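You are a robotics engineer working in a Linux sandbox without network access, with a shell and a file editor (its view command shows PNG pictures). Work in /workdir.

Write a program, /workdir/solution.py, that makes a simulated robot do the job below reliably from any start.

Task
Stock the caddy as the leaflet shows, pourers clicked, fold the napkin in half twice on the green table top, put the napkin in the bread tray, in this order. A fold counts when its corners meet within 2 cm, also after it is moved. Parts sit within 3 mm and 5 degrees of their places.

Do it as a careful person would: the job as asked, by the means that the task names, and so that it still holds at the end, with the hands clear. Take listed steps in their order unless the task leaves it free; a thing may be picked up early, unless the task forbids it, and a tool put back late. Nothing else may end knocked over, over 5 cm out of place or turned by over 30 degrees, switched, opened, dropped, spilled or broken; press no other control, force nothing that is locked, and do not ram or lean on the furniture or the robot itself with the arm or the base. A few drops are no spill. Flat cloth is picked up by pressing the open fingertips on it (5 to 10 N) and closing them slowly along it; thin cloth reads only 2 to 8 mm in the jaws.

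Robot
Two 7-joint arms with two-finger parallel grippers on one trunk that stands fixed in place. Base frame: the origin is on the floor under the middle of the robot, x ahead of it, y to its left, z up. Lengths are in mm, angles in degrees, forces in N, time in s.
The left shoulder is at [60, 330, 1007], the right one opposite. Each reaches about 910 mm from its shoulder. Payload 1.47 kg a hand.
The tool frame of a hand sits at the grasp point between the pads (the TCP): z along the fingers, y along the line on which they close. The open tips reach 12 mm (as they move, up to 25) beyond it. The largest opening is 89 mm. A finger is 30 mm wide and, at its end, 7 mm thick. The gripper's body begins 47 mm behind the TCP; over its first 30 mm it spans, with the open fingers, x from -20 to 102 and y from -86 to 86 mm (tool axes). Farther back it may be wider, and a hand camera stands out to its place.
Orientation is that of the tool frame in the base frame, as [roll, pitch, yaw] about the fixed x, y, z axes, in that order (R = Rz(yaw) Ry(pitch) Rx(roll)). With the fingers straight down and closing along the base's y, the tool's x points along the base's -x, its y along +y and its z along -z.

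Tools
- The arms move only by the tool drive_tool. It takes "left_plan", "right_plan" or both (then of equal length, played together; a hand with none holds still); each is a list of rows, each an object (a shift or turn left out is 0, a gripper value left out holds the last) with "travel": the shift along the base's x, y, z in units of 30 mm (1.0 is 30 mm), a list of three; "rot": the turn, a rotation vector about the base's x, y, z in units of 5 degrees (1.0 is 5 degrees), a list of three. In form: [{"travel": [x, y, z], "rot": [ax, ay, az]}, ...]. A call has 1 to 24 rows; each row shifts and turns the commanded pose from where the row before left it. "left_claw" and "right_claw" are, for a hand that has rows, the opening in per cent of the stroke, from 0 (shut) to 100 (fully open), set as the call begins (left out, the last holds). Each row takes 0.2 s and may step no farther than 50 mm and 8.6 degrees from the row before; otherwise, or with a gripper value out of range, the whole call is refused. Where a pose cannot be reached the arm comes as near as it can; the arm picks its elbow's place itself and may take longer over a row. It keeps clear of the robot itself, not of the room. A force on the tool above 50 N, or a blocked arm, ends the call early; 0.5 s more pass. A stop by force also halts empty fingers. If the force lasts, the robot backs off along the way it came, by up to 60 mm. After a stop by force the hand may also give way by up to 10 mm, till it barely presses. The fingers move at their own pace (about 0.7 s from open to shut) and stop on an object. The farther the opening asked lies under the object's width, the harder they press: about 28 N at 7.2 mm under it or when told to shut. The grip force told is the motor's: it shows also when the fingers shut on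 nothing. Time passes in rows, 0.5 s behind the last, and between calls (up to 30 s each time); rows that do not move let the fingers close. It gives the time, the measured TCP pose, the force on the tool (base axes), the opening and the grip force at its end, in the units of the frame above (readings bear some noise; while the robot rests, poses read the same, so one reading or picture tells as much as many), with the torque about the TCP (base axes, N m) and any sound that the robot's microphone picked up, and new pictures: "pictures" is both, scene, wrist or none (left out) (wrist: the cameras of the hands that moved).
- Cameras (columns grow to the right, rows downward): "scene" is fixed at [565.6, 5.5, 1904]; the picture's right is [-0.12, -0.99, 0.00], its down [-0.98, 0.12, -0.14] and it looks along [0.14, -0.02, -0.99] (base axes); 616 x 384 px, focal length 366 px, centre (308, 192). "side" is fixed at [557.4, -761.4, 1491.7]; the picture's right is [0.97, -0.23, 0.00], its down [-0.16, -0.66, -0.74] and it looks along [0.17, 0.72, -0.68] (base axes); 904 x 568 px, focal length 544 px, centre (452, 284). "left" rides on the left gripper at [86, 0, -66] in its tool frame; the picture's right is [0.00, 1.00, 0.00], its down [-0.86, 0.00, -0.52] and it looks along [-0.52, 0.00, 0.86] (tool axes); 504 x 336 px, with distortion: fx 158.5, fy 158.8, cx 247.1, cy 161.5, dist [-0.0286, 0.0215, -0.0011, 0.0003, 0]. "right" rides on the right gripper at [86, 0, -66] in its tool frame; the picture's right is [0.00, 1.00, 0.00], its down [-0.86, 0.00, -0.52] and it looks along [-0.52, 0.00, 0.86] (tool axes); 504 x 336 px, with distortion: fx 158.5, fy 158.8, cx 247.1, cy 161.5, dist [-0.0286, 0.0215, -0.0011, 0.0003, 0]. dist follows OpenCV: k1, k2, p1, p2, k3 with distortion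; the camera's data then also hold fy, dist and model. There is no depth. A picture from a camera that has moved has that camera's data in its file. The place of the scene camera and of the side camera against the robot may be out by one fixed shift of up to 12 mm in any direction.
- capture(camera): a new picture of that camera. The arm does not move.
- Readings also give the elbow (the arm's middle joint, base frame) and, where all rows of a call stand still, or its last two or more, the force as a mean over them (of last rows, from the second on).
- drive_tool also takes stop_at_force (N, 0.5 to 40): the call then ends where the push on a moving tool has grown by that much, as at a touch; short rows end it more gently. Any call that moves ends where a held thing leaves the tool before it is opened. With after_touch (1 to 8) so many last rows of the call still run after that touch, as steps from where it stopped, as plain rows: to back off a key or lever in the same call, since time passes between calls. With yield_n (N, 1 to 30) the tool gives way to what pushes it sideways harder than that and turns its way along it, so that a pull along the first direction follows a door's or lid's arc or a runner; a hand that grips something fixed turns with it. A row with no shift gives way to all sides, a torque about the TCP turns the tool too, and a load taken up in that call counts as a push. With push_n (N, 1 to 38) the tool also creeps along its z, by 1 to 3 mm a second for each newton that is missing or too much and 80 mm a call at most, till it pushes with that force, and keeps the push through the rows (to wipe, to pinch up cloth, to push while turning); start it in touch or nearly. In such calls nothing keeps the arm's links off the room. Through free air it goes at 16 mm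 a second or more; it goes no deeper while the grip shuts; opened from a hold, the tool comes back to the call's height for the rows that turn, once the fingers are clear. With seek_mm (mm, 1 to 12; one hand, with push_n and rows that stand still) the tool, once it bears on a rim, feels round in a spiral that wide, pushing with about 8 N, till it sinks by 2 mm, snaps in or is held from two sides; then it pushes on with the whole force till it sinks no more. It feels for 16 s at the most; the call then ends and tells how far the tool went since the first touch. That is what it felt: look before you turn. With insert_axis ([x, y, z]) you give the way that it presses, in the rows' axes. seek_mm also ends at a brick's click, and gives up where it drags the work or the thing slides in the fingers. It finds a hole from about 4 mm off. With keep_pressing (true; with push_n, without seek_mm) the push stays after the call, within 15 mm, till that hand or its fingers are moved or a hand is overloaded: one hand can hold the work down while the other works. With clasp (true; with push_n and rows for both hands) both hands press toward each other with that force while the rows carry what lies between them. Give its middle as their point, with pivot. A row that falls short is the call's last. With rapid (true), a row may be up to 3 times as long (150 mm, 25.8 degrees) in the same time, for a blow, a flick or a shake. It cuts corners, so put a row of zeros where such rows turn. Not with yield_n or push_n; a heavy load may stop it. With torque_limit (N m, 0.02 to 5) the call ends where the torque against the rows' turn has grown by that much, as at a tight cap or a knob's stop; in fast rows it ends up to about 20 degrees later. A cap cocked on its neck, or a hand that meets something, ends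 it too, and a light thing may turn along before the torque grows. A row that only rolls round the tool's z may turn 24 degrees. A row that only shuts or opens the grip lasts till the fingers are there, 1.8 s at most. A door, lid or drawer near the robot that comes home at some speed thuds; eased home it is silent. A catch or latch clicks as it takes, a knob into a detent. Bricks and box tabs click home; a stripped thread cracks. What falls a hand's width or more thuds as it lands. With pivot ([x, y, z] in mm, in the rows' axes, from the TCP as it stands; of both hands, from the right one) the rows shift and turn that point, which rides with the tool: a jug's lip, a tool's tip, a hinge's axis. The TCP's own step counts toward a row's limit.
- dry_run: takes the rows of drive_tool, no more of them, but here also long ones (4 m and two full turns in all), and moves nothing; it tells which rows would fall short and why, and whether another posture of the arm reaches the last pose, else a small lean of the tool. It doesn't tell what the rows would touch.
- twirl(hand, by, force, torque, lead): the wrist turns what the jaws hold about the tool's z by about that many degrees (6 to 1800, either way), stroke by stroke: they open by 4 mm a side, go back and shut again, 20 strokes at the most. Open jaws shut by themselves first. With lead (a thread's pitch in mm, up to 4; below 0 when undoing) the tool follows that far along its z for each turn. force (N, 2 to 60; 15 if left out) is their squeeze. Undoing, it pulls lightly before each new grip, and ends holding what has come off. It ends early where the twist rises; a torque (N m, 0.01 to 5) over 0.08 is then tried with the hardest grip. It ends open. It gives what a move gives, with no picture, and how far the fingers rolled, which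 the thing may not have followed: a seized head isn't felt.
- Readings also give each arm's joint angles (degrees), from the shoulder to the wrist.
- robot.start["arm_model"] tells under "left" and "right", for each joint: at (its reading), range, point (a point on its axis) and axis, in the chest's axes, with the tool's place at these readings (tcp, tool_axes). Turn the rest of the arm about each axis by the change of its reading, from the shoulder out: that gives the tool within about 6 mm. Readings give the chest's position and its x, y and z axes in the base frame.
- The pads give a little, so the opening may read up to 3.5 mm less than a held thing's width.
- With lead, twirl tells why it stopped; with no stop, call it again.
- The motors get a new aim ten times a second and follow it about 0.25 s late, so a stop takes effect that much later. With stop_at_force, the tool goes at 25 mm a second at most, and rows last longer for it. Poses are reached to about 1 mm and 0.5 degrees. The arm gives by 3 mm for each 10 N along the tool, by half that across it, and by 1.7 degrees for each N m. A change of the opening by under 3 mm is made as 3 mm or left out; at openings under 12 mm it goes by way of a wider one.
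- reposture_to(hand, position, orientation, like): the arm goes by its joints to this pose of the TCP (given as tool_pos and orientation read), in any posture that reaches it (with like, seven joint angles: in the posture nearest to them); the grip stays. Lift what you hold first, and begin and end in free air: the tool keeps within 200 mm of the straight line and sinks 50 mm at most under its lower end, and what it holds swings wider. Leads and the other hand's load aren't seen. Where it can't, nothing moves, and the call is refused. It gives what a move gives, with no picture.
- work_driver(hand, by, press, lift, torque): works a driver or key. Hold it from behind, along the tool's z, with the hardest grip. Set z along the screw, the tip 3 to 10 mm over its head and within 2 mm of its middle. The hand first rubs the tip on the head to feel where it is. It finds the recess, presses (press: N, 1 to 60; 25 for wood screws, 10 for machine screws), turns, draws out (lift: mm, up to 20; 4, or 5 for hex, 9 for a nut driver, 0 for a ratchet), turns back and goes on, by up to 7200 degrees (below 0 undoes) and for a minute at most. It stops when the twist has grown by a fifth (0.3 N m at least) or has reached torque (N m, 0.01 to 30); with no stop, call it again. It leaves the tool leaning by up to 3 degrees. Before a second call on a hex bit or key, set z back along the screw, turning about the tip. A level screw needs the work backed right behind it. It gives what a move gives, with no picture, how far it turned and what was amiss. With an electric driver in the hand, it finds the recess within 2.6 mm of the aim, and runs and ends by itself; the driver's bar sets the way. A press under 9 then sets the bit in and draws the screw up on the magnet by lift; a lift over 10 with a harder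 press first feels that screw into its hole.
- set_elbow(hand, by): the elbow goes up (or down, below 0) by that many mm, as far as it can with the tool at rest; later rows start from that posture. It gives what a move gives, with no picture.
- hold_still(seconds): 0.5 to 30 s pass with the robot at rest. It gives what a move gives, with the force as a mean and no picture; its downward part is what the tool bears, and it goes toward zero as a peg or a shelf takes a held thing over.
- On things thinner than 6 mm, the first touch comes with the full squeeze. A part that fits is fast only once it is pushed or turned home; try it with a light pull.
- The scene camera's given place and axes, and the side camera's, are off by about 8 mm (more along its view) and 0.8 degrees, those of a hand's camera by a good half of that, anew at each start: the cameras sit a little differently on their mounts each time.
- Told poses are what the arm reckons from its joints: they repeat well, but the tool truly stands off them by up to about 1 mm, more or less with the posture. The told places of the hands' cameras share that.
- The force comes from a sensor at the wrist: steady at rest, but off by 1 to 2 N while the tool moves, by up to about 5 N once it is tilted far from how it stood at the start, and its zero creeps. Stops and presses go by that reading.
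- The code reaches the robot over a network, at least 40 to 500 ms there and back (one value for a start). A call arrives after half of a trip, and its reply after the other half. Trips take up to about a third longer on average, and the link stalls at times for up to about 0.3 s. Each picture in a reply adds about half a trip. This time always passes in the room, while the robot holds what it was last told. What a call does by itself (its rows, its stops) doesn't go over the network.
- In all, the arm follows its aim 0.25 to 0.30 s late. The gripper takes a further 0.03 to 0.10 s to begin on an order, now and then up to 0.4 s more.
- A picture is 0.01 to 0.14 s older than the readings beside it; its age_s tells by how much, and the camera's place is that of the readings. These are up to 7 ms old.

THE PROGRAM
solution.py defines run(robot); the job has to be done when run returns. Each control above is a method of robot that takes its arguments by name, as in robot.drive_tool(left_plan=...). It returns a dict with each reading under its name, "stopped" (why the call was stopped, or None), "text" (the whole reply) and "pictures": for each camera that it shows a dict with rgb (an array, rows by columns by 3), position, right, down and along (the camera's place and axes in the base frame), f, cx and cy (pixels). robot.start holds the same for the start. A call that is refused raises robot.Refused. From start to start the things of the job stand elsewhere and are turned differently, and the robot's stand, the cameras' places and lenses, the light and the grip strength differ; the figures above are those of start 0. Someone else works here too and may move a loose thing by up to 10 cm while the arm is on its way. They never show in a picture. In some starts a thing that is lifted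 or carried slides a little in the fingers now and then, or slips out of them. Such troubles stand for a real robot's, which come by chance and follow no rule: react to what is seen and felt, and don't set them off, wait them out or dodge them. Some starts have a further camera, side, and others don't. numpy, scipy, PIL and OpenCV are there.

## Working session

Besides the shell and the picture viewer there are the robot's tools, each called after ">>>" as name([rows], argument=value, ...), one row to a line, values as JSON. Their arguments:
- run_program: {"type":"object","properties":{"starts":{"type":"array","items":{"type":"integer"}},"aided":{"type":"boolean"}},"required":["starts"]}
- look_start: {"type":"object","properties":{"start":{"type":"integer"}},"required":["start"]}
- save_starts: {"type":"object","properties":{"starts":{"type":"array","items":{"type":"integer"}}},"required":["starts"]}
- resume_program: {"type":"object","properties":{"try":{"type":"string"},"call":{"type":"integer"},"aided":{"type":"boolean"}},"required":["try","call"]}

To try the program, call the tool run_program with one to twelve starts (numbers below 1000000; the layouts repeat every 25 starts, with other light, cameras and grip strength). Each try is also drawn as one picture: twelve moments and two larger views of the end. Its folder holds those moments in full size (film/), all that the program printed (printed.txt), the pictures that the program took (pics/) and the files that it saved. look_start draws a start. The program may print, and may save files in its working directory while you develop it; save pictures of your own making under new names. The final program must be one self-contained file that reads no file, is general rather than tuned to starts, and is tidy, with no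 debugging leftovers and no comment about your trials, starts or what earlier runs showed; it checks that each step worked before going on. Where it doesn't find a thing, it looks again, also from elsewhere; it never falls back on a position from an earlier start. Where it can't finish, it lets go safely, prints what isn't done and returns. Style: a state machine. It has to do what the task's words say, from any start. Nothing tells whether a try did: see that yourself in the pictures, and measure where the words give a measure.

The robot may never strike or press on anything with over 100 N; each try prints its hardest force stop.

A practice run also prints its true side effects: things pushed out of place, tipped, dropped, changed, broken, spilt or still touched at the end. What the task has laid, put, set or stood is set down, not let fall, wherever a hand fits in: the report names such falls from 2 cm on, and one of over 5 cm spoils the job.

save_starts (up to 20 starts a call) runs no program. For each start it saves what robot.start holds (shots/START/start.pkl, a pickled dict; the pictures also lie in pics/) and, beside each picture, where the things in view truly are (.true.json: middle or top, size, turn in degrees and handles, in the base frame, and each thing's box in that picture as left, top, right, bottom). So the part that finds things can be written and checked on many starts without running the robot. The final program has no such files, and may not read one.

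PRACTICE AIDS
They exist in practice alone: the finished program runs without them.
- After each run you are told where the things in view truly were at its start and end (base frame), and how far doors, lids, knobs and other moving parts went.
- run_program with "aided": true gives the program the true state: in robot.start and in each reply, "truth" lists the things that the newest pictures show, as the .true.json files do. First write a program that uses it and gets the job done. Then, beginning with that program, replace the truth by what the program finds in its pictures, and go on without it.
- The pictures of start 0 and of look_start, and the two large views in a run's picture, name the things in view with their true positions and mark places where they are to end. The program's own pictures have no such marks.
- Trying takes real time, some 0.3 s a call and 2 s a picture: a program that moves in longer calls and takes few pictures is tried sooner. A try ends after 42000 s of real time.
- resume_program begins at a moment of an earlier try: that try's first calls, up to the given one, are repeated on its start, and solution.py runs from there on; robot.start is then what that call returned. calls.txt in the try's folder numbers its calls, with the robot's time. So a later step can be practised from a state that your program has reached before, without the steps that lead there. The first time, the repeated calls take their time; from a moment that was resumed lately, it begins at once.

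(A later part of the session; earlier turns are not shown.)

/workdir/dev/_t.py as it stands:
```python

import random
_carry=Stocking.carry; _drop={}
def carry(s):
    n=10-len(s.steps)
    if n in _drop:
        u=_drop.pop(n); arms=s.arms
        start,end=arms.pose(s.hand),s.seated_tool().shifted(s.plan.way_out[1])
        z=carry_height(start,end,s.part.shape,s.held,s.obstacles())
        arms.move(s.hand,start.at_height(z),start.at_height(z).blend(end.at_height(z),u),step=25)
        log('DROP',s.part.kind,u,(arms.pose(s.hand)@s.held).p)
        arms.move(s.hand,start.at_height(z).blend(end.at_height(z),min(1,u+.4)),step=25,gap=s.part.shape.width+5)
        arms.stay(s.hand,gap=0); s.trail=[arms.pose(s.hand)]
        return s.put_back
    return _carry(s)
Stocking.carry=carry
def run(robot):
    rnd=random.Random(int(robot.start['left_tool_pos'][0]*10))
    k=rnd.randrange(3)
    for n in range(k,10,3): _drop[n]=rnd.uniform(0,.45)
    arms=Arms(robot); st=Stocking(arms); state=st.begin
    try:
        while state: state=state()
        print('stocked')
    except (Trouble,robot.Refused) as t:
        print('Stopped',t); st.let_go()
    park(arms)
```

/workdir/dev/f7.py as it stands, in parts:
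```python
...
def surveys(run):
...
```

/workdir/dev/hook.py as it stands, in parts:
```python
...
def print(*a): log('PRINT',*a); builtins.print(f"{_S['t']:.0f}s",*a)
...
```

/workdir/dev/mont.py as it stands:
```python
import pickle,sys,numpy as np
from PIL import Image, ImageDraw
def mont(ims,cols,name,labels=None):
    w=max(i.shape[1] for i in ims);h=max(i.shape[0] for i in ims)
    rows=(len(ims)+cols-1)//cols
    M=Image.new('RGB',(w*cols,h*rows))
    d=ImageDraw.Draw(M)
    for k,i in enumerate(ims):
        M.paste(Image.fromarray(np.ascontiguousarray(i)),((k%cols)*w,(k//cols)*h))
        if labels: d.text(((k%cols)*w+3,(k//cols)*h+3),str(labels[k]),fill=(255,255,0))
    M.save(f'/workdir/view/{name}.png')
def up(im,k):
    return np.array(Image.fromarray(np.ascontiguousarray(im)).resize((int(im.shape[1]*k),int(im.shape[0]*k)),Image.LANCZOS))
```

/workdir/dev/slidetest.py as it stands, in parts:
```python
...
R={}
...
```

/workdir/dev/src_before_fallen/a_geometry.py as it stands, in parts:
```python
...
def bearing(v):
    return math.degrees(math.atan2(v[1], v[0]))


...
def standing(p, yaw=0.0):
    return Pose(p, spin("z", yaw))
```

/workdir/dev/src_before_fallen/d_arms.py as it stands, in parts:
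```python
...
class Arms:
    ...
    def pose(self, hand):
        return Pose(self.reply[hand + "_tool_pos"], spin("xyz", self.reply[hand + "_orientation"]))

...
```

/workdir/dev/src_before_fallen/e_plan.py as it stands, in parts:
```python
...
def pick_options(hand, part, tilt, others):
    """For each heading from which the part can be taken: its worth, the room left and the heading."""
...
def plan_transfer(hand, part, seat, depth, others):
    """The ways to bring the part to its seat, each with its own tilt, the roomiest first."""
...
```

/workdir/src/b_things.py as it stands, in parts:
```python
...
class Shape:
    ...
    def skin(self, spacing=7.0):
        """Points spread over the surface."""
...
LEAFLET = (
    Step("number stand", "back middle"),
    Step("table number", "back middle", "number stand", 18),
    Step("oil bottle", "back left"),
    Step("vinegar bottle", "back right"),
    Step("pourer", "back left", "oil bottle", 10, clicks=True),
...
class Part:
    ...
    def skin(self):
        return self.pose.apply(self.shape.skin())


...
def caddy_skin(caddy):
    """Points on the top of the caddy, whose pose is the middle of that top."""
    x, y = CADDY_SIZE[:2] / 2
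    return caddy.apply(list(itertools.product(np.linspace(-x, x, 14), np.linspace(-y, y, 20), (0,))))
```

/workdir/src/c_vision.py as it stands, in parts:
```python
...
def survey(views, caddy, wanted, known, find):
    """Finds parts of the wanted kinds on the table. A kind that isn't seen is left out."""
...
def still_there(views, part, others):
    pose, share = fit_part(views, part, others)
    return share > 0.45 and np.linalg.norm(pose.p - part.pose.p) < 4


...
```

```bash
cd /workdir; cat > dev/f10.py <<'E'
exec(open('/workdir/dev/f7.py').read().split("if __name__")[0])
# regression of the first survey on all logged starts, and re-surveys after real slips
W=[s.kind for s in LEAFLET]
for run in sorted(glob.glob('/workdir/runs/020_*')+glob.glob('/workdir/runs/017_*')+glob.glob('/workdir/runs/016_*'))[int(sys.argv[1])::2]:
  try: SS=list(surveys(run))
  except Exception as e: print(run,'skip',type(e)); continue
  for n,(i,V,P,c,T) in enumerate(SS):
    if n==0:
        F=survey(V,c,W,[],find_upright)
        d=[min([np.linalg.norm(f.pose.p[:2]-q.pose.p[:2]) for f in F if f.kind==q.kind],default=999) for q in P]
        print(run[-11:],len(P),len(F),'worst',round(max(d),1),'kept',sum(still_there(V,f,F) for f in F),flush=True)
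    elif n<3:
        for t,p in zip(T,P):
            if t['tilt']>20:
                K=[q for q in P if q is not p]; F=survey(V,c,[p.kind],K,find_any_way)
                print('   ',i,p.kind,t['centre'],t['tilt'],t['yaw'],[(f.middle,f.pose.lean,bearing(f.pose.R[:,2])) for f in F],flush=True)
E
(timeout 560 python3 dev/f10.py 0 > /tmp/a.txt &  timeout 560 python3 dev/f10.py 1 > /tmp/b.txt; wait); cat /tmp/a.txt /tmp/b.txt
```

```text
016_start25 10 10 worst 2.8 kept 10
016_start27 10 10 worst 3.3 kept 10
016_start31 10 10 worst 2.0 kept 10
016_start35 10 10 worst 2.7 kept 10
016_start39 10 10 worst 2.5 kept 10
016_start48 10 10 worst 1.9 kept 9
017_start50 10 10 worst 3.2 kept 10
/workdir/runs/017_start52 skip <class 'KeyError'>
017_start54 10 10 worst 2.4 kept 10
017_start56 10 10 worst 1.7 kept 10
017_start58 10 10 worst 2.4 kept 10
017_start60 10 10 worst 3.3 kept 10
020_start75 10 10 worst 3.3 kept 10
020_start77 10 10 worst 1.4 kept 9
020_start79 10 10 worst 3.8 kept 9
020_start81 10 10 worst 1.9 kept 10
020_start83 10 10 worst 3.9 kept 10
020_start85 10 10 worst 2.7 kept 10
016_start26 10 10 worst 2.2 kept 10
016_start30 10 10 worst 1.7 kept 10
016_start33 10 10 worst 2.0 kept 10
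016_start38 10 10 worst 2.7 kept 10
016_start42 10 10 worst 1.7 kept 10
016_start70 10 10 worst 2.6 kept 10
/workdir/runs/017_start51 skip <class 'KeyError'>
017_start53 10 10 worst 2.5 kept 10
/workdir/runs/017_start55 skip <class 'IndexError'>
017_start57 10 10 worst 3.6 kept 10
017_start59 10 10 worst 3.0 kept 10
017_start62 10 10 worst 1.9 kept 10
020_start76 10 10 worst 2.0 kept 9
020_start78 10 10 worst 1.6 kept 9
020_start80 10 10 worst 1.1 kept 10
020_start82 10 10 worst 2.4 kept 10
020_start84 10 10 worst 3.2 kept 9
020_start86 10 10 worst 3.0 kept 9
```

>>> run_program(starts=[50,53,54,56,57,58,60,62,64,66], aided=true)

```text
start 50: the program ran to its end; ended at 377 s after 316 calls; force stops 0; side effects: none; picture: runs/026_start50/film.png
truly, at the start (base frame, mm): oil bottle middle [706.0, -123.0, 790.0], turned -102.0 degrees; number stand middle [679.0, -226.0, 800.0], turned -114.0 degrees; vinegar bottle middle [758.0, -397.0, 790.0], turned -83.0 degrees; salt shaker middle [623.0, -99.0, 772.0], turned -64.0 degrees; toothpick pot middle [645.0, -377.0, 767.0], turned -102.0 degrees; pepper shaker middle [618.0, -257.0, 772.0], turned -88.0 degrees; toothpick cover middle [543.0, -253.0, 756.0], turned -99.0 degrees; table number middle [658.0, -436.0, 769.0], turned -109.0 degrees; pourer middle [626.0, -168.0, 760.0], turned -90.0 degrees; pourer middle [554.0, -150.0, 760.0], turned -65.0 degrees; napkin middle [735.0, 99.0, 740.0], its own corners [[561.0, 279.0, 741.0], [559.0, -65.0, 741.0], [900.0, -73.0, 741.0], [903.0, 270.0, 741.0]], 100% lying open; green table top top [925.0, 100.0, 740.0], turned -90.0 degrees; bread tray top [760.0, 420.0, 746.0], turned -80.0 degrees; bread tray middle [760.0, 420.0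, 757.0], turned -80.0 degrees
truly, at the end (base frame, mm): oil bottle middle [837.0, -164.0, 798.0], turned -137.0 degrees; number stand middle [838.0, -225.0, 808.0], turned -126.0 degrees; vinegar bottle middle [838.0, -284.0, 798.0], turned -56.0 degrees; salt shaker middle [623.0, -99.0, 772.0], turned -64.0 degrees; toothpick pot middle [645.0, -377.0, 767.0], turned -102.0 degrees; pepper shaker middle [618.0, -257.0, 772.0], turned -88.0 degrees; toothpick cover middle [543.0, -253.0, 756.0], turned -99.0 degrees; table number middle [837.0, -225.0, 879.0], turned -90.0 degrees; pourer middle [665.0, -116.0, 760.0], turned -90.0 degrees; pourer middle [837.0, -164.0, 858.0], turned -113.0 degrees; napkin middle [735.0, 99.0, 740.0], its own corners [[561.0, 279.0, 741.0], [559.0, -65.0, 741.0], [900.0, -73.0, 741.0], [903.0, 270.0, 741.0]], 100% lying open; green table top top [925.0, 100.0, 740.0], turned -90.0 degrees; bread tray top [760.0, 420.0, 746.0], turned -80.0 degrees; cruet caddy middle [810.0, -225.0, 751.0], turned -90.0 degrees; bread tray middle [760.0, 420.0, 757.0], turned -80.0 degrees
67s The number stand has left the jaws.
204s The vinegar bottle has left the jaws.
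376s Stopped could not find room to take the pourer

start 53: the program ran to its end; ended at 689 s after 529 calls; force stops 0; side effects: none; picture: runs/026_start53/film.png
truly, at the start (base frame, mm): oil bottle middle [683.0, -133.0, 790.0], turned -88.0 degrees; number stand middle [682.0, -261.0, 800.0], turned -76.0 degrees; vinegar bottle middle [764.0, -376.0, 790.0], turned -102.0 degrees; salt shaker middle [625.0, -149.0, 772.0], turned -98.0 degrees; toothpick pot middle [671.0, -358.0, 767.0], turned -83.0 degrees; pepper shaker middle [613.0, -246.0, 772.0], turned -96.0 degrees; toothpick cover middle [543.0, -240.0, 756.0], turned -103.0 degrees; table number middle [596.0, -400.0, 769.0], turned -79.0 degrees; pourer middle [627.0, -92.0, 760.0], turned -118.0 degrees; pourer middle [544.0, -128.0, 760.0], turned -58.0 degrees; napkin middle [735.0, 99.0, 740.0], its own corners [[561.0, 279.0, 741.0], [559.0, -65.0, 741.0], [900.0, -73.0, 741.0], [903.0, 270.0, 741.0]], 100% lying open; green table top top [925.0, 100.0, 740.0], turned -90.0 degrees; bread tray top [765.0, 440.0, 746.0], turned -75.0 degrees
truly, at the end (base frame, mm): oil bottle middle [839.0, -163.0, 798.0], turned -84.0 degrees; number stand middle [838.0, -223.0, 808.0], turned -81.0 degrees; vinegar bottle middle [838.0, -283.0, 798.0], turned -81.0 degrees; salt shaker middle [778.0, -163.0, 780.0], turned -13.0 degrees; toothpick pot middle [777.0, -224.0, 775.0], turned -89.0 degrees; pepper shaker middle [777.0, -284.0, 780.0], turned -96.0 degrees; toothpick cover middle [777.0, -224.0, 792.0], turned -114.0 degrees; table number middle [838.0, -223.0, 879.0], turned -89.0 degrees; pourer middle [838.0, -283.0, 858.0], turned 43.0 degrees; pourer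 middle [839.0, -163.0, 858.0], turned -108.0 degrees; napkin middle [735.0, 99.0, 740.0], its own corners [[561.0, 279.0, 741.0], [559.0, -65.0, 741.0], [900.0, -73.0, 741.0], [903.0, 270.0, 741.0]], 100% lying open; green table top top [925.0, 100.0, 740.0], turned -90.0 degrees; bread tray top [765.0, 440.0, 746.0], turned -75.0 degrees; cruet caddy middle [810.0, -225.0, 751.0], turned -90.0 degrees
132s The oil bottle has left the jaws.
153s The oil bottle has to be stood up.
181s The oil bottle has to be stood up.
336s The pourer has left the jaws.
356s The pourer has to be stood up.
518s The salt shaker has left the jaws.
537s The salt shaker has to be stood up.
564s The salt shaker has to be stood up.
590s The salt shaker has to be stood up.
688s stocked

start 54: the program ran to its end; ended at 560 s after 403 calls; force stops 0; side effects: none; picture: runs/026_start54/film.png
truly, at the start (base frame, mm): oil bottle middle [675.0, -139.0, 790.0], turned -67.0 degrees; number stand middle [704.0, -211.0, 800.0], turned -106.0 degrees; vinegar bottle middle [691.0, -348.0, 790.0], turned -100.0 degrees; salt shaker middle [609.0, -137.0, 772.0], turned -83.0 degrees; toothpick pot middle [621.0, -260.0, 767.0], turned -106.0 degrees; pepper shaker middle [678.0, -285.0, 772.0], turned -95.0 degrees; toothpick cover middle [545.0, -236.0, 756.0], turned -103.0 degrees; table number middle [552.0, -400.0, 769.0], turned -77.0 degrees; pourer middle [526.0, -97.0, 760.0], turned -83.0 degrees; pourer middle [546.0, -164.0, 760.0], turned -88.0 degrees; napkin middle [735.0, 99.0, 740.0], its own corners [[561.0, 279.0, 741.0], [559.0, -65.0, 741.0], [900.0, -73.0, 741.0], [903.0, 270.0, 741.0]], 100% lying open; green table top top [925.0, 100.0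, 740.0], turned -90.0 degrees; bread tray top [721.0, 447.0, 746.0], turned -98.0 degrees
truly, at the end (base frame, mm): oil bottle middle [837.0, -164.0, 798.0], turned 88.0 degrees; number stand middle [837.0, -224.0, 808.0], turned -116.0 degrees; vinegar bottle middle [840.0, -285.0, 798.0], turned -31.0 degrees; salt shaker middle [598.0, -188.0, 772.0], turned -87.0 degrees; toothpick pot middle [621.0, -260.0, 767.0], turned -106.0 degrees; pepper shaker middle [676.0, -291.0, 772.0], turned -93.0 degrees; toothpick cover middle [545.0, -236.0, 756.0], turned -103.0 degrees; table number middle [838.0, -224.0, 879.0], turned -90.0 degrees; pourer middle [837.0, -164.0, 858.0], turned -136.0 degrees; pourer middle [831.0, -207.0, 771.0], turned -108.0 degrees; napkin middle [735.0, 99.0, 740.0], its own corners [[561.0, 279.0, 741.0], [559.0, -65.0, 741.0], [900.0, -73.0, 741.0], [903.0, 270.0, 741.0]], 100% lying open; green table top top [925.0, 100.0, 740.0], turned -90.0 degrees; bread tray top [721.0, 447.0, 746.0], turned -98.0 degrees; cruet caddy middle [810.0, -225.0, 751.0], turned -90.0 degrees; leaflet middle [1049.0, -164.0, 873.0], turned -79.0 degrees; bread tray middle [721.0, 447.0, 757.0], turned -98.0 degrees
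142s The oil bottle has left the jaws.
170s The oil bottle has to be stood up.
200s The oil bottle has to be stood up.
308s The salt shaker is not where it was.
423s The pourer has left the jaws.
467s The pourer is not in its place.
494s The pourer is not in its place.
557s Stopped could not find room to take the pourer

start 56: the program ran to its end; ended at 322 s after 237 calls; force stops 0; side effects: none; picture: runs/026_start56/film.png
truly, at the start (base frame, mm): oil bottle middle [675.0, -168.0, 790.0], turned -110.0 degrees; number stand middle [693.0, -234.0, 800.0], turned -87.0 degrees; vinegar bottle middle [683.0, -303.0, 790.0], turned -126.0 degrees; salt shaker middle [605.0, -148.0, 772.0], turned -107.0 degrees; toothpick pot middle [674.0, -369.0, 767.0], turned -85.0 degrees; pepper shaker middle [609.0, -225.0, 772.0], turned -90.0 degrees; toothpick cover middle [598.0, -297.0, 756.0], turned -83.0 degrees; table number middle [660.0, -442.0, 769.0], turned -125.0 degrees; pourer middle [536.0, -131.0, 760.0], turned -65.0 degrees; pourer middle [669.0, -103.0, 760.0], turned -117.0 degrees; napkin middle [735.0, 99.0, 740.0], its own corners [[561.0, 279.0, 741.0], [559.0, -65.0, 741.0], [900.0, -73.0, 741.0], [903.0, 270.0, 741.0]], 100% lying open; green table top top [925.0, 100.0, 740.0], turned -90.0 degrees; bread tray top [697.0, 468.0, 746.0], turned -57.0 degrees
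truly, at the end (base frame, mm): oil bottle middle [838.0, -164.0, 798.0], turned -143.0 degrees; number stand middle [837.0, -224.0, 808.0], turned -78.0 degrees; vinegar bottle middle [729.0, -373.0, 762.0], turned -165.0 degrees; salt shaker middle [605.0, -148.0, 772.0], turned -107.0 degrees; toothpick pot middle [674.0, -369.0, 767.0], turned -85.0 degrees; pepper shaker middle [609.0, -224.0, 772.0], turned -88.0 degrees; toothpick cover middle [598.0, -297.0, 756.0], turned -83.0 degrees; table number middle [837.0, -224.0, 879.0], turned -90.0 degrees; pourer middle [536.0, -131.0, 760.0], turned -65.0 degrees; pourer middle [669.0, -103.0, 760.0], turned -117.0 degrees; napkin middle [735.0, 99.0, 740.0], its own corners [[561.0, 279.0, 741.0], [559.0, -65.0, 741.0], [900.0, -73.0, 741.0], [903.0, 270.0, 741.0]], 100% lying open; green table top top [925.0, 100.0, 740.0], turned -90.0 degrees; bread tray top [697.0, 468.0, 746.0], turned -57.0 degrees; bread tray middle [697.0, 468.0, 757.0], turned -57.0 degrees
75s The number stand has left the jaws.
96s The number stand has to be stood up.
132s The number stand has to be stood up.
292s The vinegar bottle has left the jaws.
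313s The vinegar bottle has to be stood up.
318s Stopped could not find room to stand the vinegar bottle up

start 57: the program ran to its end; ended at 684 s after 499 calls; force stops 0; side effects: none; picture: runs/026_start57/film.png
truly, at the start (base frame, mm): oil bottle middle [693.0, -120.0, 790.0], turned -74.0 degrees; number stand middle [675.0, -200.0, 800.0], turned -77.0 degrees; vinegar bottle middle [770.0, -376.0, 790.0], turned -105.0 degrees; salt shaker middle [623.0, -131.0, 772.0], turned -104.0 degrees; toothpick pot middle [634.0, -377.0, 767.0], turned -91.0 degrees; pepper shaker middle [709.0, -285.0, 772.0], turned -106.0 degrees; toothpick cover middle [625.0, -313.0, 756.0], turned -63.0 degrees; table number middle [569.0, -405.0, 769.0], turned -92.0 degrees; pourer middle [527.0, -85.0, 760.0], turned -101.0 degrees; pourer middle [579.0, -225.0, 760.0], turned -83.0 degrees; napkin middle [735.0, 99.0, 740.0], its own corners [[561.0, 279.0, 741.0], [559.0, -65.0, 741.0], [900.0, -73.0, 741.0], [903.0, 270.0, 741.0]], 100% lying open; green table top top [925.0, 100.0, 740.0], turned -90.0 degrees; bread tray top [748.0, 453.0, 746.0], turned -122.0 degrees
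truly, at the end (base frame, mm): oil bottle middle [838.0, -164.0, 798.0], turned -111.0 degrees; number stand middle [837.0, -226.0, 808.0], turned -89.0 degrees; vinegar bottle middle [839.0, -285.0, 798.0], turned -83.0 degrees; salt shaker middle [778.0, -165.0, 780.0], turned -132.0 degrees; toothpick pot middle [778.0, -225.0, 775.0], turned -95.0 degrees; pepper shaker middle [777.0, -284.0, 780.0], turned -100.0 degrees; toothpick cover middle [777.0, -224.0, 792.0], turned -132.0 degrees; table number middle [838.0, -225.0, 879.0], turned 90.0 degrees; pourer middle [838.0, -164.0, 858.0], turned -156.0 degrees; pourer middle [839.0, -285.0, 858.0], turned -8.0 degrees; napkin middle [735.0, 99.0, 740.0], its own corners [[561.0, 279.0, 741.0], [559.0, -65.0, 741.0], [900.0, -73.0, 741.0], [903.0, 270.0, 741.0]], 100% lying open; green table top top [925.0, 100.0, 740.0], turned -90.0 degrees; bread tray top [748.0, 453.0, 746.0], turned -122.0 degrees; cruet caddy middle [810.0, -225.0, 751.0], turned -90.0 degrees; bread tray middle [748.0, 453.0, 757.0], turned -122.0 degrees
104s The table number has left the jaws.
123s The table number has to be stood up.
290s The pourer has left the jaws.
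311s The pourer has to be stood up.
486s The toothpick cover has left the jaws.
508s The toothpick cover has to be stood up.
532s The toothpick cover has to be stood up.
683s stocked

start 58: the program ran to its end; ended at 693 s after 552 calls; force stops 0; side effects: none; picture: runs/026_start58/film.png
truly, at the start (base frame, mm): oil bottle middle [701.0, -128.0, 790.0], turned -67.0 degrees; number stand middle [706.0, -209.0, 800.0], turned -123.0 degrees; vinegar bottle middle [694.0, -297.0, 790.0], turned -63.0 degrees; salt shaker middle [610.0, -98.0, 772.0], turned -101.0 degrees; toothpick pot middle [705.0, -415.0, 767.0], turned -119.0 degrees; pepper shaker middle [635.0, -216.0, 772.0], turned -80.0 degrees; toothpick cover middle [558.0, -262.0, 756.0], turned -69.0 degrees; table number middle [596.0, -332.0, 769.0], turned -78.0 degrees; pourer middle [627.0, -158.0, 760.0], turned -99.0 degrees; pourer middle [575.0, -158.0, 760.0], turned -92.0 degrees; napkin middle [735.0, 99.0, 740.0], its own corners [[561.0, 279.0, 741.0], [559.0, -65.0, 741.0], [900.0, -73.0, 741.0], [903.0, 270.0, 741.0]], 100% lying open; green table top top [925.0, 100.0, 740.0], turned -90.0 degrees; bread tray top [702.0, 464.0, 746.0], turned -59.0 degrees
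truly, at the end (base frame, mm): oil bottle middle [837.0, -165.0, 798.0], turned -102.0 degrees; number stand middle [837.0, -224.0, 808.0], turned -34.0 degrees; vinegar bottle middle [838.0, -284.0, 798.0], turned 172.0 degrees; salt shaker middle [776.0, -166.0, 780.0], turned -133.0 degrees; toothpick pot middle [776.0, -225.0, 775.0], turned -121.0 degrees; pepper shaker middle [776.0, -284.0, 780.0], turned -81.0 degrees; toothpick cover middle [775.0, -225.0, 792.0], turned -77.0 degrees; table number middle [837.0, -224.0, 879.0], turned -90.0 degrees; pourer middle [838.0, -284.0, 858.0], turned 11.0 degrees; pourer middle [837.0, -165.0, 858.0], turned -137.0 degrees; napkin middle [735.0, 99.0, 740.0], its own corners [[561.0, 279.0, 741.0], [559.0, -65.0, 741.0], [900.0, -73.0, 741.0], [903.0, 270.0, 741.0]], 100% lying open; green table top top [925.0, 100.0, 740.0], turned -90.0 degrees; bread tray top [702.0, 464.0, 746.0], turned -59.0 degrees; cruet caddy middle [810.0, -225.0, 751.0], turned -90.0 degrees; bread tray middle [702.0, 464.0, 757.0], turned -59.0 degrees
69s The number stand has left the jaws.
88s The number stand has to be stood up.
244s The vinegar bottle has left the jaws.
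265s The vinegar bottle has to be stood up.
298s The vinegar bottle has to be stood up.
450s The toothpick pot has left the jaws.
473s The pepper shaker is not where it was.
501s The pepper shaker is not where it was.
640s The pepper shaker has left the jaws.
692s stocked

start 60: the program ran to its end; ended at 284 s after 205 calls; force stops 0; side effects: none; picture: runs/026_start60/film.png
truly, at the start (base frame, mm): oil bottle middle [704.0, -147.0, 790.0], turned -105.0 degrees; number stand middle [694.0, -216.0, 800.0], turned -94.0 degrees; vinegar bottle middle [686.0, -330.0, 790.0], turned -77.0 degrees; salt shaker middle [599.0, -95.0, 772.0], turned -77.0 degrees; toothpick pot middle [736.0, -406.0, 767.0], turned -81.0 degrees; pepper shaker middle [626.0, -204.0, 772.0], turned -115.0 degrees; toothpick cover middle [536.0, -270.0, 756.0], turned -80.0 degrees; table number middle [586.0, -377.0, 769.0], turned -59.0 degrees; pourer middle [540.0, -77.0, 760.0], turned -75.0 degrees; pourer middle [624.0, -270.0, 760.0], turned -121.0 degrees; napkin middle [735.0, 99.0, 740.0], its own corners [[561.0, 279.0, 741.0], [559.0, -65.0, 741.0], [900.0, -73.0, 741.0], [903.0, 270.0, 741.0]], 100% lying open; green table top top [925.0, 100.0, 740.0], turned -90.0 degrees; bread tray top [658.0, 450.0, 746.0], turned -102.0 degrees; cruet caddy middle [810.0, -225.0, 751.0], turned -90.0 degrees
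truly, at the end (base frame, mm): oil bottle middle [704.0, -147.0, 790.0], turned -105.0 degrees; number stand middle [732.0, -297.0, 752.0], turned 136.0 degrees; vinegar bottle middle [686.0, -330.0, 790.0], turned -77.0 degrees; salt shaker middle [599.0, -95.0, 772.0], turned -77.0 degrees; toothpick pot middle [736.0, -406.0, 767.0], turned -81.0 degrees; pepper shaker middle [626.0, -204.0, 772.0], turned -115.0 degrees; toothpick cover middle [536.0, -270.0, 756.0], turned -80.0 degrees; table number middle [586.0, -377.0, 769.0], turned -59.0 degrees; pourer middle [540.0, -77.0, 760.0], turned -75.0 degrees; pourer middle [624.0, -270.0, 760.0], turned -121.0 degrees; napkin middle [735.0, 99.0, 740.0], its own corners [[561.0, 279.0, 741.0], [559.0, -65.0, 741.0], [900.0, -73.0, 741.0], [903.0, 270.0, 741.0]], 100% lying open; green table top top [925.0, 100.0, 740.0], turned -90.0 degrees; bread tray top [658.0, 450.0, 746.0], turned -102.0 degrees; cruet caddy middle [810.0, -225.0, 751.0], turned -90.0 degrees; bread tray middle [658.0, 450.0, 757.0], turned -102.0 degrees
68s The number stand has left the jaws.
107s The number stand is not in its place.
150s The number stand is not in its place.
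192s The number stand is not in its place.
240s The number stand is not in its place.
283s The number stand is not in its place.
283s Stopped could not find the number stand

start 62: the program ran to its end; ended at 375 s after 274 calls; force stops 0; side effects: cc number on the floor; picture: runs/026_start62/film.png
truly, at the start (base frame, mm): oil bottle middle [707.0, -158.0, 790.0], turned -91.0 degrees; number stand middle [674.0, -245.0, 800.0], turned -104.0 degrees; vinegar bottle middle [703.0, -340.0, 790.0], turned -73.0 degrees; salt shaker middle [627.0, -130.0, 772.0], turned -107.0 degrees; toothpick pot middle [634.0, -321.0, 767.0], turned -64.0 degrees; pepper shaker middle [619.0, -231.0, 772.0], turned -94.0 degrees; toothpick cover middle [537.0, -251.0, 756.0], turned -77.0 degrees; table number middle [661.0, -436.0, 769.0], turned -93.0 degrees; pourer middle [529.0, -85.0, 760.0], turned -96.0 degrees; pourer middle [543.0, -166.0, 760.0], turned -108.0 degrees; napkin middle [735.0, 99.0, 740.0], its own corners [[561.0, 279.0, 741.0], [559.0, -65.0, 741.0], [900.0, -73.0, 741.0], [903.0, 270.0, 741.0]], 100% lying open; green table top top [925.0, 100.0, 740.0], turned -90.0 degrees; bread tray top [734.0, 454.0, 746.0], turned -95.0 degrees
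truly, at the end (base frame, mm): oil bottle middle [838.0, -165.0, 798.0], turned -124.0 degrees; number stand middle [838.0, -226.0, 808.0], turned -112.0 degrees; vinegar bottle middle [838.0, -286.0, 798.0], turned -54.0 degrees; salt shaker middle [627.0, -130.0, 772.0], turned -107.0 degrees; toothpick pot middle [634.0, -321.0, 767.0], turned -64.0 degrees; pepper shaker middle [619.0, -231.0, 772.0], turned -94.0 degrees; toothpick cover middle [537.0, -251.0, 756.0], turned -77.0 degrees; table number middle [1200.0, -508.0, 10.0], turned 72.0 degrees; pourer middle [529.0, -85.0, 760.0], turned -96.0 degrees; pourer middle [-60.0, -218.0, 66.0], turned -144.0 degrees; napkin middle [735.0, 99.0, 740.0], its own corners [[561.0, 279.0, 741.0], [559.0, -65.0, 741.0], [900.0, -73.0, 741.0], [903.0, 270.0, 741.0]], 100% lying open; green table top top [925.0, 100.0, 740.0], turned -90.0 degrees; bread tray top [734.0, 454.0, 746.0], turned -95.0 degrees; cruet caddy middle [810.0, -225.0, 751.0], turned -90.0 degrees; bread tray middle [734.0, 454.0, 757.0], turned -95.0 degrees; leaflet middle [1036.0, -235.0, 873.0], turned -91.0 degrees
108s The table number has left the jaws.
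221s The pourer has left the jaws.
264s The pourer is not in its place.
309s The pourer is not in its place.
352s The pourer is not in its place.
374s The pourer has to be stood up.
374s Stopped could not find room to stand the pourer up

start 64: the program ran to its end; ended at 412 s after 288 calls; force stops 0; side effects: none; picture: runs/026_start64/film.png
truly, at the start (base frame, mm): oil bottle middle [693.0, -115.0, 790.0], turned -101.0 degrees; number stand middle [692.0, -208.0, 800.0], turned -109.0 degrees; vinegar bottle middle [682.0, -349.0, 790.0], turned -114.0 degrees; salt shaker middle [607.0, -142.0, 772.0], turned -66.0 degrees; toothpick pot middle [621.0, -372.0, 767.0], turned -94.0 degrees; pepper shaker middle [612.0, -232.0, 772.0], turned -103.0 degrees; toothpick cover middle [601.0, -301.0, 756.0], turned -84.0 degrees; table number middle [541.0, -374.0, 769.0], turned -95.0 degrees; pourer middle [593.0, -88.0, 760.0], turned -78.0 degrees; pourer middle [538.0, -229.0, 760.0], turned -81.0 degrees; napkin middle [735.0, 99.0, 740.0], its own corners [[561.0, 279.0, 741.0], [559.0, -65.0, 741.0], [900.0, -73.0, 741.0], [903.0, 270.0, 741.0]], 100% lying open; green table top top [925.0, 100.0, 740.0], turned -90.0 degrees; bread tray top [754.0, 460.0, 746.0], turned -67.0 degrees; bread tray middle [754.0, 460.0, 757.0], turned -67.0 degrees
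truly, at the end (base frame, mm): oil bottle middle [644.0, -48.0, 762.0], turned 92.0 degrees; number stand middle [837.0, -224.0, 808.0], turned -120.0 degrees; vinegar bottle middle [682.0, -349.0, 790.0], turned -114.0 degrees; salt shaker middle [605.0, -144.0, 772.0], turned -64.0 degrees; toothpick pot middle [621.0, -372.0, 767.0], turned -94.0 degrees; pepper shaker middle [612.0, -232.0, 772.0], turned -103.0 degrees; toothpick cover middle [601.0, -301.0, 756.0], turned -84.0 degrees; table number middle [838.0, -224.0, 879.0], turned -89.0 degrees; pourer middle [589.0, -85.0, 760.0], turned -77.0 degrees; pourer middle [538.0, -229.0, 760.0], turned -81.0 degrees; napkin middle [735.0, 99.0, 740.0], its own corners [[561.0, 279.0, 741.0], [559.0, -65.0, 741.0], [900.0, -73.0, 741.0], [903.0, 270.0, 741.0]], 100% lying open; green table top top [925.0, 100.0, 740.0], turned -90.0 degrees; bread tray top [754.0, 460.0, 746.0], turned -67.0 degrees; cruet caddy middle [810.0, -225.0, 751.0], turned -90.0 degrees; leaflet middle [1042.0, -78.0, 873.0], turned -96.0 degrees; bread tray middle [754.0, 460.0, 757.0], turned -67.0 degrees
146s The oil bottle has left the jaws.
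194s The oil bottle is not in its place.
237s The oil bottle is not in its place.
279s The oil bottle is not in its place.
322s The oil bottle is not in its place.
365s The oil bottle is not in its place.
410s The oil bottle is not in its place.
410s Stopped could not find the oil bottle

start 66: the program ran to its end; ended at 1132 s after 742 calls; force stops 0; side effects: none; picture: runs/026_start66/film.png
truly, at the start (base frame, mm): oil bottle middle [696.0, -167.0, 790.0], turned -82.0 degrees; number stand middle [701.0, -303.0, 800.0], turned -102.0 degrees; vinegar bottle middle [702.0, -368.0, 790.0], turned -98.0 degrees; salt shaker middle [700.0, -103.0, 772.0], turned -82.0 degrees; toothpick pot middle [625.0, -230.0, 767.0], turned -74.0 degrees; pepper shaker middle [608.0, -146.0, 772.0], turned -53.0 degrees; toothpick cover middle [637.0, -313.0, 756.0], turned -106.0 degrees; table number middle [573.0, -319.0, 769.0], turned -71.0 degrees; pourer middle [526.0, -80.0, 760.0], turned -85.0 degrees; pourer middle [548.0, -260.0, 760.0], turned -58.0 degrees; napkin middle [735.0, 99.0, 740.0], its own corners [[561.0, 279.0, 741.0], [559.0, -65.0, 741.0], [900.0, -73.0, 741.0], [903.0, 270.0, 741.0]], 100% lying open; green table top top [925.0, 100.0, 740.0], turned -90.0 degrees; bread tray top [754.0, 486.0, 746.0], turned -60.0 degrees; cruet caddy middle [810.0, -225.0, 751.0], turned -90.0 degrees
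truly, at the end (base frame, mm): oil bottle middle [839.0, -165.0, 798.0], turned -142.0 degrees; number stand middle [838.0, -225.0, 808.0], turned 56.0 degrees; vinegar bottle middle [839.0, -284.0, 798.0], turned 175.0 degrees; salt shaker middle [777.0, -165.0, 780.0], turned -111.0 degrees; toothpick pot middle [777.0, -226.0, 775.0], turned -131.0 degrees; pepper shaker middle [652.0, -42.0, 758.0], turned 96.0 degrees; toothpick cover middle [777.0, -226.0, 792.0], turned -106.0 degrees; table number middle [839.0, -225.0, 879.0], turned -90.0 degrees; pourer middle [839.0, -284.0, 858.0], turned -95.0 degrees; pourer middle [839.0, -165.0, 858.0], turned -92.0 degrees; napkin middle [735.0, 99.0, 740.0], its own corners [[561.0, 279.0, 741.0], [559.0, -65.0, 741.0], [900.0, -73.0, 741.0], [903.0, 270.0, 741.0]], 100% lying open; green table top top [925.0, 100.0, 740.0], turned -90.0 degrees; bread tray top [754.0, 486.0, 746.0], turned -60.0 degrees; cruet caddy middle [810.0, -225.0, 751.0], turned -90.0 degrees
79s The number stand has left the jaws.
101s The number stand has to be stood up.
138s The number stand is not in its place.
170s The number stand has to be stood up.
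344s The vinegar bottle has left the jaws.
366s The vinegar bottle has to be stood up.
560s The toothpick pot has left the jaws.
588s The toothpick pot has to be stood up.
616s The toothpick pot has to be stood up.
692s The pepper shaker is not where it was.
723s The pepper shaker is not where it was.
843s The pepper shaker has left the jaws.
890s The pepper shaker is not in its place.
939s The pepper shaker is not in its place.
986s The pepper shaker is not in its place.
1034s The pepper shaker is not in its place.
1082s The pepper shaker is not in its place.
1130s The pepper shaker is not in its place.
1130s Stopped could not find the pepper shaker
```

```bash
cd /workdir; grep -nE "Stocking\.|survey|CLOSE|PRINT|DROP|on caddy|short" runs/026_start50/log.txt | tail -32 | cut -c1-330; echo; grep -nE "Stocking\.|survey|CLOSE|PRINT|DROP|on caddy|short| fit " runs/026_start62/log.txt | sed -n '/DROP table/,/choose oil/p' | cut -c1-250
```

```text
323:Stocking.withdraw vinegar bottle
325:Stocking.check vinegar bottle
333:Stocking.choose pourer
337:Stocking.take pourer Plan(room=np.float64(8.05335283279419), worth=np.float64(9.95335283279419), tilt=32, pick_heading=np.float64(16.116360155619528), place_heading=np.float64(-27.429084046995207), way_out=[array([ 0.,  0., 20.]), array([ 0.,  0., 75.]), array([  0.,   0., 130.])])
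341:Stocking.find_parts pourer
354:    survey ('pourer', [664.0, -115.0], 0, 1.2)
355:Stocking.examine pourer
360:    CLOSE pourer was [ 664.33 -114.97  759.16] 0 now [ 663.92 -115.53  759.16] 0 0 true ([665.0, -116.0, 760.0], 0, -90.0)
361:Stocking.choose pourer
367:Stocking.take pourer Plan(room=np.float64(8.05335283279419), worth=np.float64(9.95335283279419), tilt=32, pick_heading=np.float64(20.2710699298444), place_heading=np.float64(-27.312293825144135), way_out=[array([ 0.,  0., 20.]), array([ 0.,  0., 75.]), array([  0.,   0., 130.])])
376:Stocking.lift pourer
382:Stocking.carry pourer
384:Stocking.aim pourer
392:Stocking.insert pourer
396:Stocking.click pourer
404:Stocking.withdraw pourer
406:Stocking.check pourer
407:  #272 321.8 r 5  [827.3, -163.4, 989.9] F [0.0, 0.5, 0.0] gap 88.3   right hand out of reach, approached as far as the arm can: row 2 (row 2: joint 4 at its end (1 is at the shoulder); short by 12.0 mm and 6.0 degrees)
409:  #274 322.6 r 5  [827.2, -163.3, 990.4] F [-0.2, 0.6, 0.1] gap 88.3   right hand out of reach, approached as far as the arm can: row 1 (row 1: joint 4 at its end (1 is at the shoulder); short by 35.0 mm and 5.0 degrees)
414:Stocking.choose pourer
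415:  #276 324.1 r 6  [825.9, -162.2, 990.5] F [-0.1, 0.6, 0.2] gap 35.5   right hand out of reach, approached as far as the arm can: row 1 (row 1: joint 4 at its end (1 is at the shoulder); short by 42.0 mm and 4.0 degrees)
418:Stocking.find_parts pourer
431:    survey ('pourer', [665.0, -115.0], 0, 0.9)
432:Stocking.examine pourer
437:    CLOSE pourer was [ 664.64 -115.16  759.16] 0 now [ 664.04 -115.57  759.16] 0 0 true ([665.0, -116.0, 760.0], 0, -90.0)
438:Stocking.choose pourer
444:Stocking.find_parts pourer
457:    survey ('pourer', [665.0, -115.0], 0, 1.3)
458:Stocking.examine pourer
463:    CLOSE pourer was [ 664.51 -114.8   759.16] 0 now [ 664.18 -115.27  759.16] 0 0 true ([665.0, -116.0, 760.0], 0, -90.0)
464:Stocking.choose pourer
470:PRINT Stopped could not find room to take the pourer

111:DROP table number 0.31 [ 716.01 -371.73  933.94]
114:Stocking.put_back table number
115:Stocking.lost table number
116:PRINT The table number has left the jaws.
118:Stocking.find_parts table number
131:    survey ('table number', [934.0, -620.0], 93, 289.0)
132:Stocking.examine table number
133:  #90 125.0 r 14  [856.0, -541.1, 959.9] F [0.5, 0.1, -0.2] gap 88.8   right hand out of reach, approached as far as the arm can: row 12 (row 12: the arm is stretched; short by 42.0 mm and 0.0 degrees)
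137:    CLOSE table number was [ 933.61 -619.99  749.74] 93 now None true ([1200.0, -508.0, 10.0], 93, 72.0)
138:Stocking.check table number
145:    fit table number [ 839.85 -227.48  849.83] moved [ 0.84 -1.73  0.  ] yaw -1.55 share 0.53 err [-360.15  280.52  868.83] tilt 93 yaw 162.0
146:    fit table number [ 839.02 -228.92  861.83] moved [ 0.01 -3.17 -0.  ] yaw -4.62 share 0.4 err [-360.98  279.08  880.83] tilt 93 yaw 162.0
147:Stocking.choose oil bottle
```

```bash
cd /workdir; sed -n '396,472p' runs/026_start50/log.txt | grep -v "^    fit" | cut -c1-210; grep -c "out of reach" runs/02[06]_*/log.txt | tr '\n' ' '
```

```text
Stocking.click pourer
  #264 311.7 r 3  [836.4, -163.6, 889.5] F [0.1, 0.7, 0.4] gap 30.7  
  #265 312.6 r 1  [836.4, -163.2, 889.6] F [0.1, 0.9, 0.4] gap 12.7  
  #266 314.2 r 6 {'stop_at_force': 4} [837.3, -164.0, 883.8] F [0.0, 0.6, 0.6] gap 12.7 stopped in row 5 (right hand): the force on the tool changed by as much as was asked; the commanded pose now l 
  #267 315.4 r 3 {'push_n': 18} [837.3, -163.9, 883.4] F [-1.6, -0.7, 13.0] gap 13.2  
  #268 316.6 r 3 {'push_n': 28} [837.1, -163.8, 882.3] F [-3.8, -1.5, 23.0] gap 13.2  snap
  #269 317.7 r 3  [835.9, -163.8, 883.0] F [0.1, 0.9, 0.3] gap 12.7  
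  #270 318.7 r 1  [836.0, -163.7, 884.0] F [-0.1, 0.9, 0.2] gap 30.7  
Stocking.withdraw pourer
  #271 320.8 r 7  [834.5, -164.4, 998.1] F [-0.1, 0.8, 0.4] gap 30.7  
Stocking.check pourer
  #272 321.8 r 5  [827.3, -163.4, 989.9] F [0.0, 0.5, 0.0] gap 88.3   right hand out of reach, approached as far as the arm can: row 2 (row 2: joint 4 at its end (1 is at the shoulder); short by 12.0 mm and 6.0
  #273 shot 81 right
  #274 322.6 r 5  [827.2, -163.3, 990.4] F [-0.2, 0.6, 0.1] gap 88.3   right hand out of reach, approached as far as the arm can: row 1 (row 1: joint 4 at its end (1 is at the shoulder); short by 35.0 mm and 5.
  #275 shot 82 right
    caddy [ 809.08 -223.87  761.16] -0.15 187 189
Stocking.choose pourer
  #276 324.1 r 6  [825.9, -162.2, 990.5] F [-0.1, 0.6, 0.2] gap 35.5   right hand out of reach, approached as far as the arm can: row 1 (row 1: joint 4 at its end (1 is at the shoulder); short by 42.0 mm and 4.
  #277 shot 83 right
    caddy [ 808.98 -223.99  761.16] -0.14 142 146
Stocking.find_parts pourer
  #278 326.2 r 2  [825.5, -163.3, 1049.0] F [0.1, 0.7, 0.0] gap 35.5  
  #279 329.1 r 6  [641.1, -249.5, 1049.2] F [-0.3, 0.7, -0.1] gap 88.8  
  #280 shot 84 right
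    caddy [ 809.5  -224.37  761.16] -0.08 159 176
  #281 330.9 r 6  [650.7, -419.6, 982.6] F [-0.3, 0.4, 0.1] gap 88.8  
  #282 shot 85 right
  #283 332.6 r 5  [500.3, -379.1, 983.4] F [-0.3, 0.4, 0.0] gap 88.8  
  #284 shot 86 right
  #285 335.4 r 7  [499.6, -131.2, 983.4] F [-0.3, 0.6, 0.3] gap 88.8  
  #286 shot 87 right
  #287 337.8 r 5  [649.7, -89.3, 984.1] F [-0.3, 0.5, 0.0] gap 88.8  
  #288 shot 88 right
    survey ('pourer', [665.0, -115.0], 0, 0.9)
Stocking.examine pourer
  #289 340.9 r 2  [624.6, -116.0, 957.8] F [-0.4, 0.5, 0.2] gap 88.8  
  #290 shot 89 right
  #291 342.4 r 4  [515.1, -114.9, 958.2] F [-0.2, 0.3, 0.3] gap 88.8  
  #292 shot 90 right
    CLOSE pourer was [ 664.64 -115.16  759.16] 0 now [ 664.04 -115.57  759.16] 0 0 true ([665.0, -116.0, 760.0], 0, -90.0)
Stocking.choose pourer
  #293 344.8 r 3  [516.3, -115.5, 1078.6] F [-0.5, 0.6, 0.3] gap 88.8  
  #294 347.2 r 0  [479.7, -329.4, 1080.3] F [0.2, 0.0, -0.1] gap 88.8  
  #295 350.1 r 8  [625.5, -116.9, 958.6] F [-0.4, 0.4, 0.4] gap 36.0  
  #296 shot 91 right
    caddy [ 809.25 -224.57  761.16] -0.34 175 180
Stocking.find_parts pourer
  #297 352.1 r 3  [625.0, -117.2, 1049.3] F [-0.3, 0.5, 0.7] gap 36.0  
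  #298 354.3 r 4  [639.9, -248.7, 1048.7] F [-0.4, 0.3, 0.1] gap 88.3  
  #299 shot 92 right
    caddy [ 809.45 -223.85  761.16] -0.08 150 174
  #300 356.1 r 6  [650.6, -421.0, 982.6] F [-0.3, 0.4, 0.1] gap 88.3  
  #301 shot 93 right
  #302 357.8 r 5  [500.4, -379.8, 983.5] F [-0.3, 0.3, 0.0] gap 88.3  
  #303 shot 94 right
  #304 360.6 r 7  [500.0, -130.6, 983.8] F [-0.4, 0.3, 0.2] gap 88.3  
  #305 shot 95 right
  #306 362.4 r 5  [651.4, -90.3, 983.2] F [-0.5, 0.2, 0.4] gap 88.3  
  #307 shot 96 right
    survey ('pourer', [665.0, -115.0], 0, 1.3)
Stocking.examine pourer
  #308 366.4 r 2  [624.7, -114.1, 958.3] F [-0.5, 0.4, 0.1] gap 88.3  
  #309 shot 97 right
  #310 367.9 r 4  [514.5, -114.5, 958.3] F [-0.5, 0.5, 0.1] gap 88.3  
  #311 shot 98 right
    CLOSE pourer was [ 664.51 -114.8   759.16] 0 now [ 664.18 -115.27  759.16] 0 0 true ([665.0, -116.0, 760.0], 0, -90.0)
Stocking.choose pourer
  #312 370.2 r 3  [514.2, -115.3, 1079.5] F [-0.5, 0.5, 0.2] gap 88.3  
  #313 372.6 r 0  [480.4, -329.2, 1080.4] F [-0.2, -0.3, -0.2] gap 88.3  
  #314 375.5 r 8  [624.1, -115.6, 958.0] F [-0.5, 0.2, 0.1] gap 35.5  
  #315 shot 99 right
    caddy [ 809.   -224.77  761.16] -0.42 158 180
PRINT Stopped could not find room to take the pourer
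  #316 377.1 r 2  [624.6, -116.3, 1019.9] F [-0.4, 0.3, -0.3] gap 35.5  
runs/020_start75/log.txt:0 runs/020_start76/log.txt:3 runs/020_start77/log.txt:0 runs/020_start78/log.txt:3 runs/020_start79/log.txt:0 runs/020_start80/log.txt:1 runs/020_start81/log.txt:0 runs/020_start82/log.txt:0 runs/020_start83/log.txt:0 runs/020_start84/log.txt:0 runs/020_start85/log.txt:0 runs/020_start86/log.txt:0 runs/026_start50/log.txt:3 runs/026_start53/log.txt:1 runs/026_start54/log.txt:3 runs/026_start56/log.txt:0 runs/026_start57/log.txt:1 runs/026_start58/log.txt:0 runs/026_start60/log.txt:0 runs/026_start62/log.txt:3 runs/026_start64/log.txt:0 runs/026_start66/log.txt:0 
```

```bash
cd /workdir; cat > dev/f11.py <<'E'
exec(open('/workdir/dev/lib.py').read())
caddy=standing((810,-225,762))
L=[('salt shaker',(623,-99,740)),('toothpick pot',(645,-377,740)),('pepper shaker',(618,-257,740)),('toothpick cover',(543,-253,740)),('oil bottle',(838,-165,748)),('vinegar bottle',(838,-285,748)),('number stand',(838,-225,748)),('table number',(838,-225,850)),('pourer',(838,-165,838))]
K=[Part(k,standing(p)) for k,p in L]; others=np.vstack([q.skin() for q in K]+[caddy_skin(caddy)])
p=Part('pourer',standing((664.3,-115.2,740)))
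for tilt in (0,10,25,32,40,48,60):
    print(tilt,[(round(h),round(r)) for w,r,h in pick_options('right',p,tilt,others)])
print([(round(x.room,1),x.tilt) for x in plan_transfer('right',p,standing((838,-285,838)),10,others)])
E
python3 dev/f11.py
```

```text
0 [(-70, -3), (-60, 2), (-50, 6), (-40, 9), (-30, 13), (-20, 14), (-10, 13), (0, 9), (10, 5), (20, 0), (30, -4), (40, -5), (50, -5), (60, -5), (70, -5), (80, -5), (90, -5), (100, -5), (110, -3)]
10 [(-70, -6), (-60, -2), (-50, 2), (-40, 6), (-30, 7), (-20, 7), (-10, 7), (0, 5), (10, 1), (20, -3), (30, -6), (40, -7), (50, -7), (60, -7), (70, -7), (80, -7), (90, -6), (100, -4), (110, -2)]
25 [(-70, -7), (-60, -6), (-50, -5), (-40, -2), (-30, -1), (-20, -1), (-10, 0), (0, -2), (10, -5), (20, -7), (30, -7), (40, -7), (50, -7), (60, -6), (70, -7), (80, -4), (90, -4), (100, -4), (110, -2)]
32 [(-70, -7), (-60, -8), (-50, -8), (-40, -4), (-30, -4), (-20, -4), (-10, -4), (0, -5), (10, -6), (20, -7), (30, -8), (40, -7), (50, -7), (60, -7), (70, -6), (80, -4), (90, -3), (100, -3), (110, -2)]
40 [(-70, -11), (-60, -11), (-50, -11), (-40, -8), (-30, -8), (-20, -9), (-10, -9), (0, -9), (10, -9), (20, -11), (30, -11), (40, -8), (50, -7), (60, -6), (70, -5), (80, -3), (90, -3), (100, -3), (110, -2)]
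48 [(-70, -12), (-60, -14), (-50, -11), (-40, -13), (-30, -14), (-20, -14), (-10, -14), (0, -12), (10, -13), (20, -14), (30, -12), (40, -7), (50, -7), (60, -5), (70, -3), (80, -3), (90, -3), (100, -3), (110, -2)]
60 [(-60, -13), (-50, -13), (-40, -13), (-30, -14), (-20, -14), (-10, -14), (0, -13), (10, -12), (20, -12), (30, -8), (40, -7), (50, -7), (60, -6), (70, -11), (80, -9), (90, -8), (100, -3)]
[(np.float64(-0.3), 25), (np.float64(-1.8), 32), (np.float64(-1.8), 40), (np.float64(-1.7), 48)]
```

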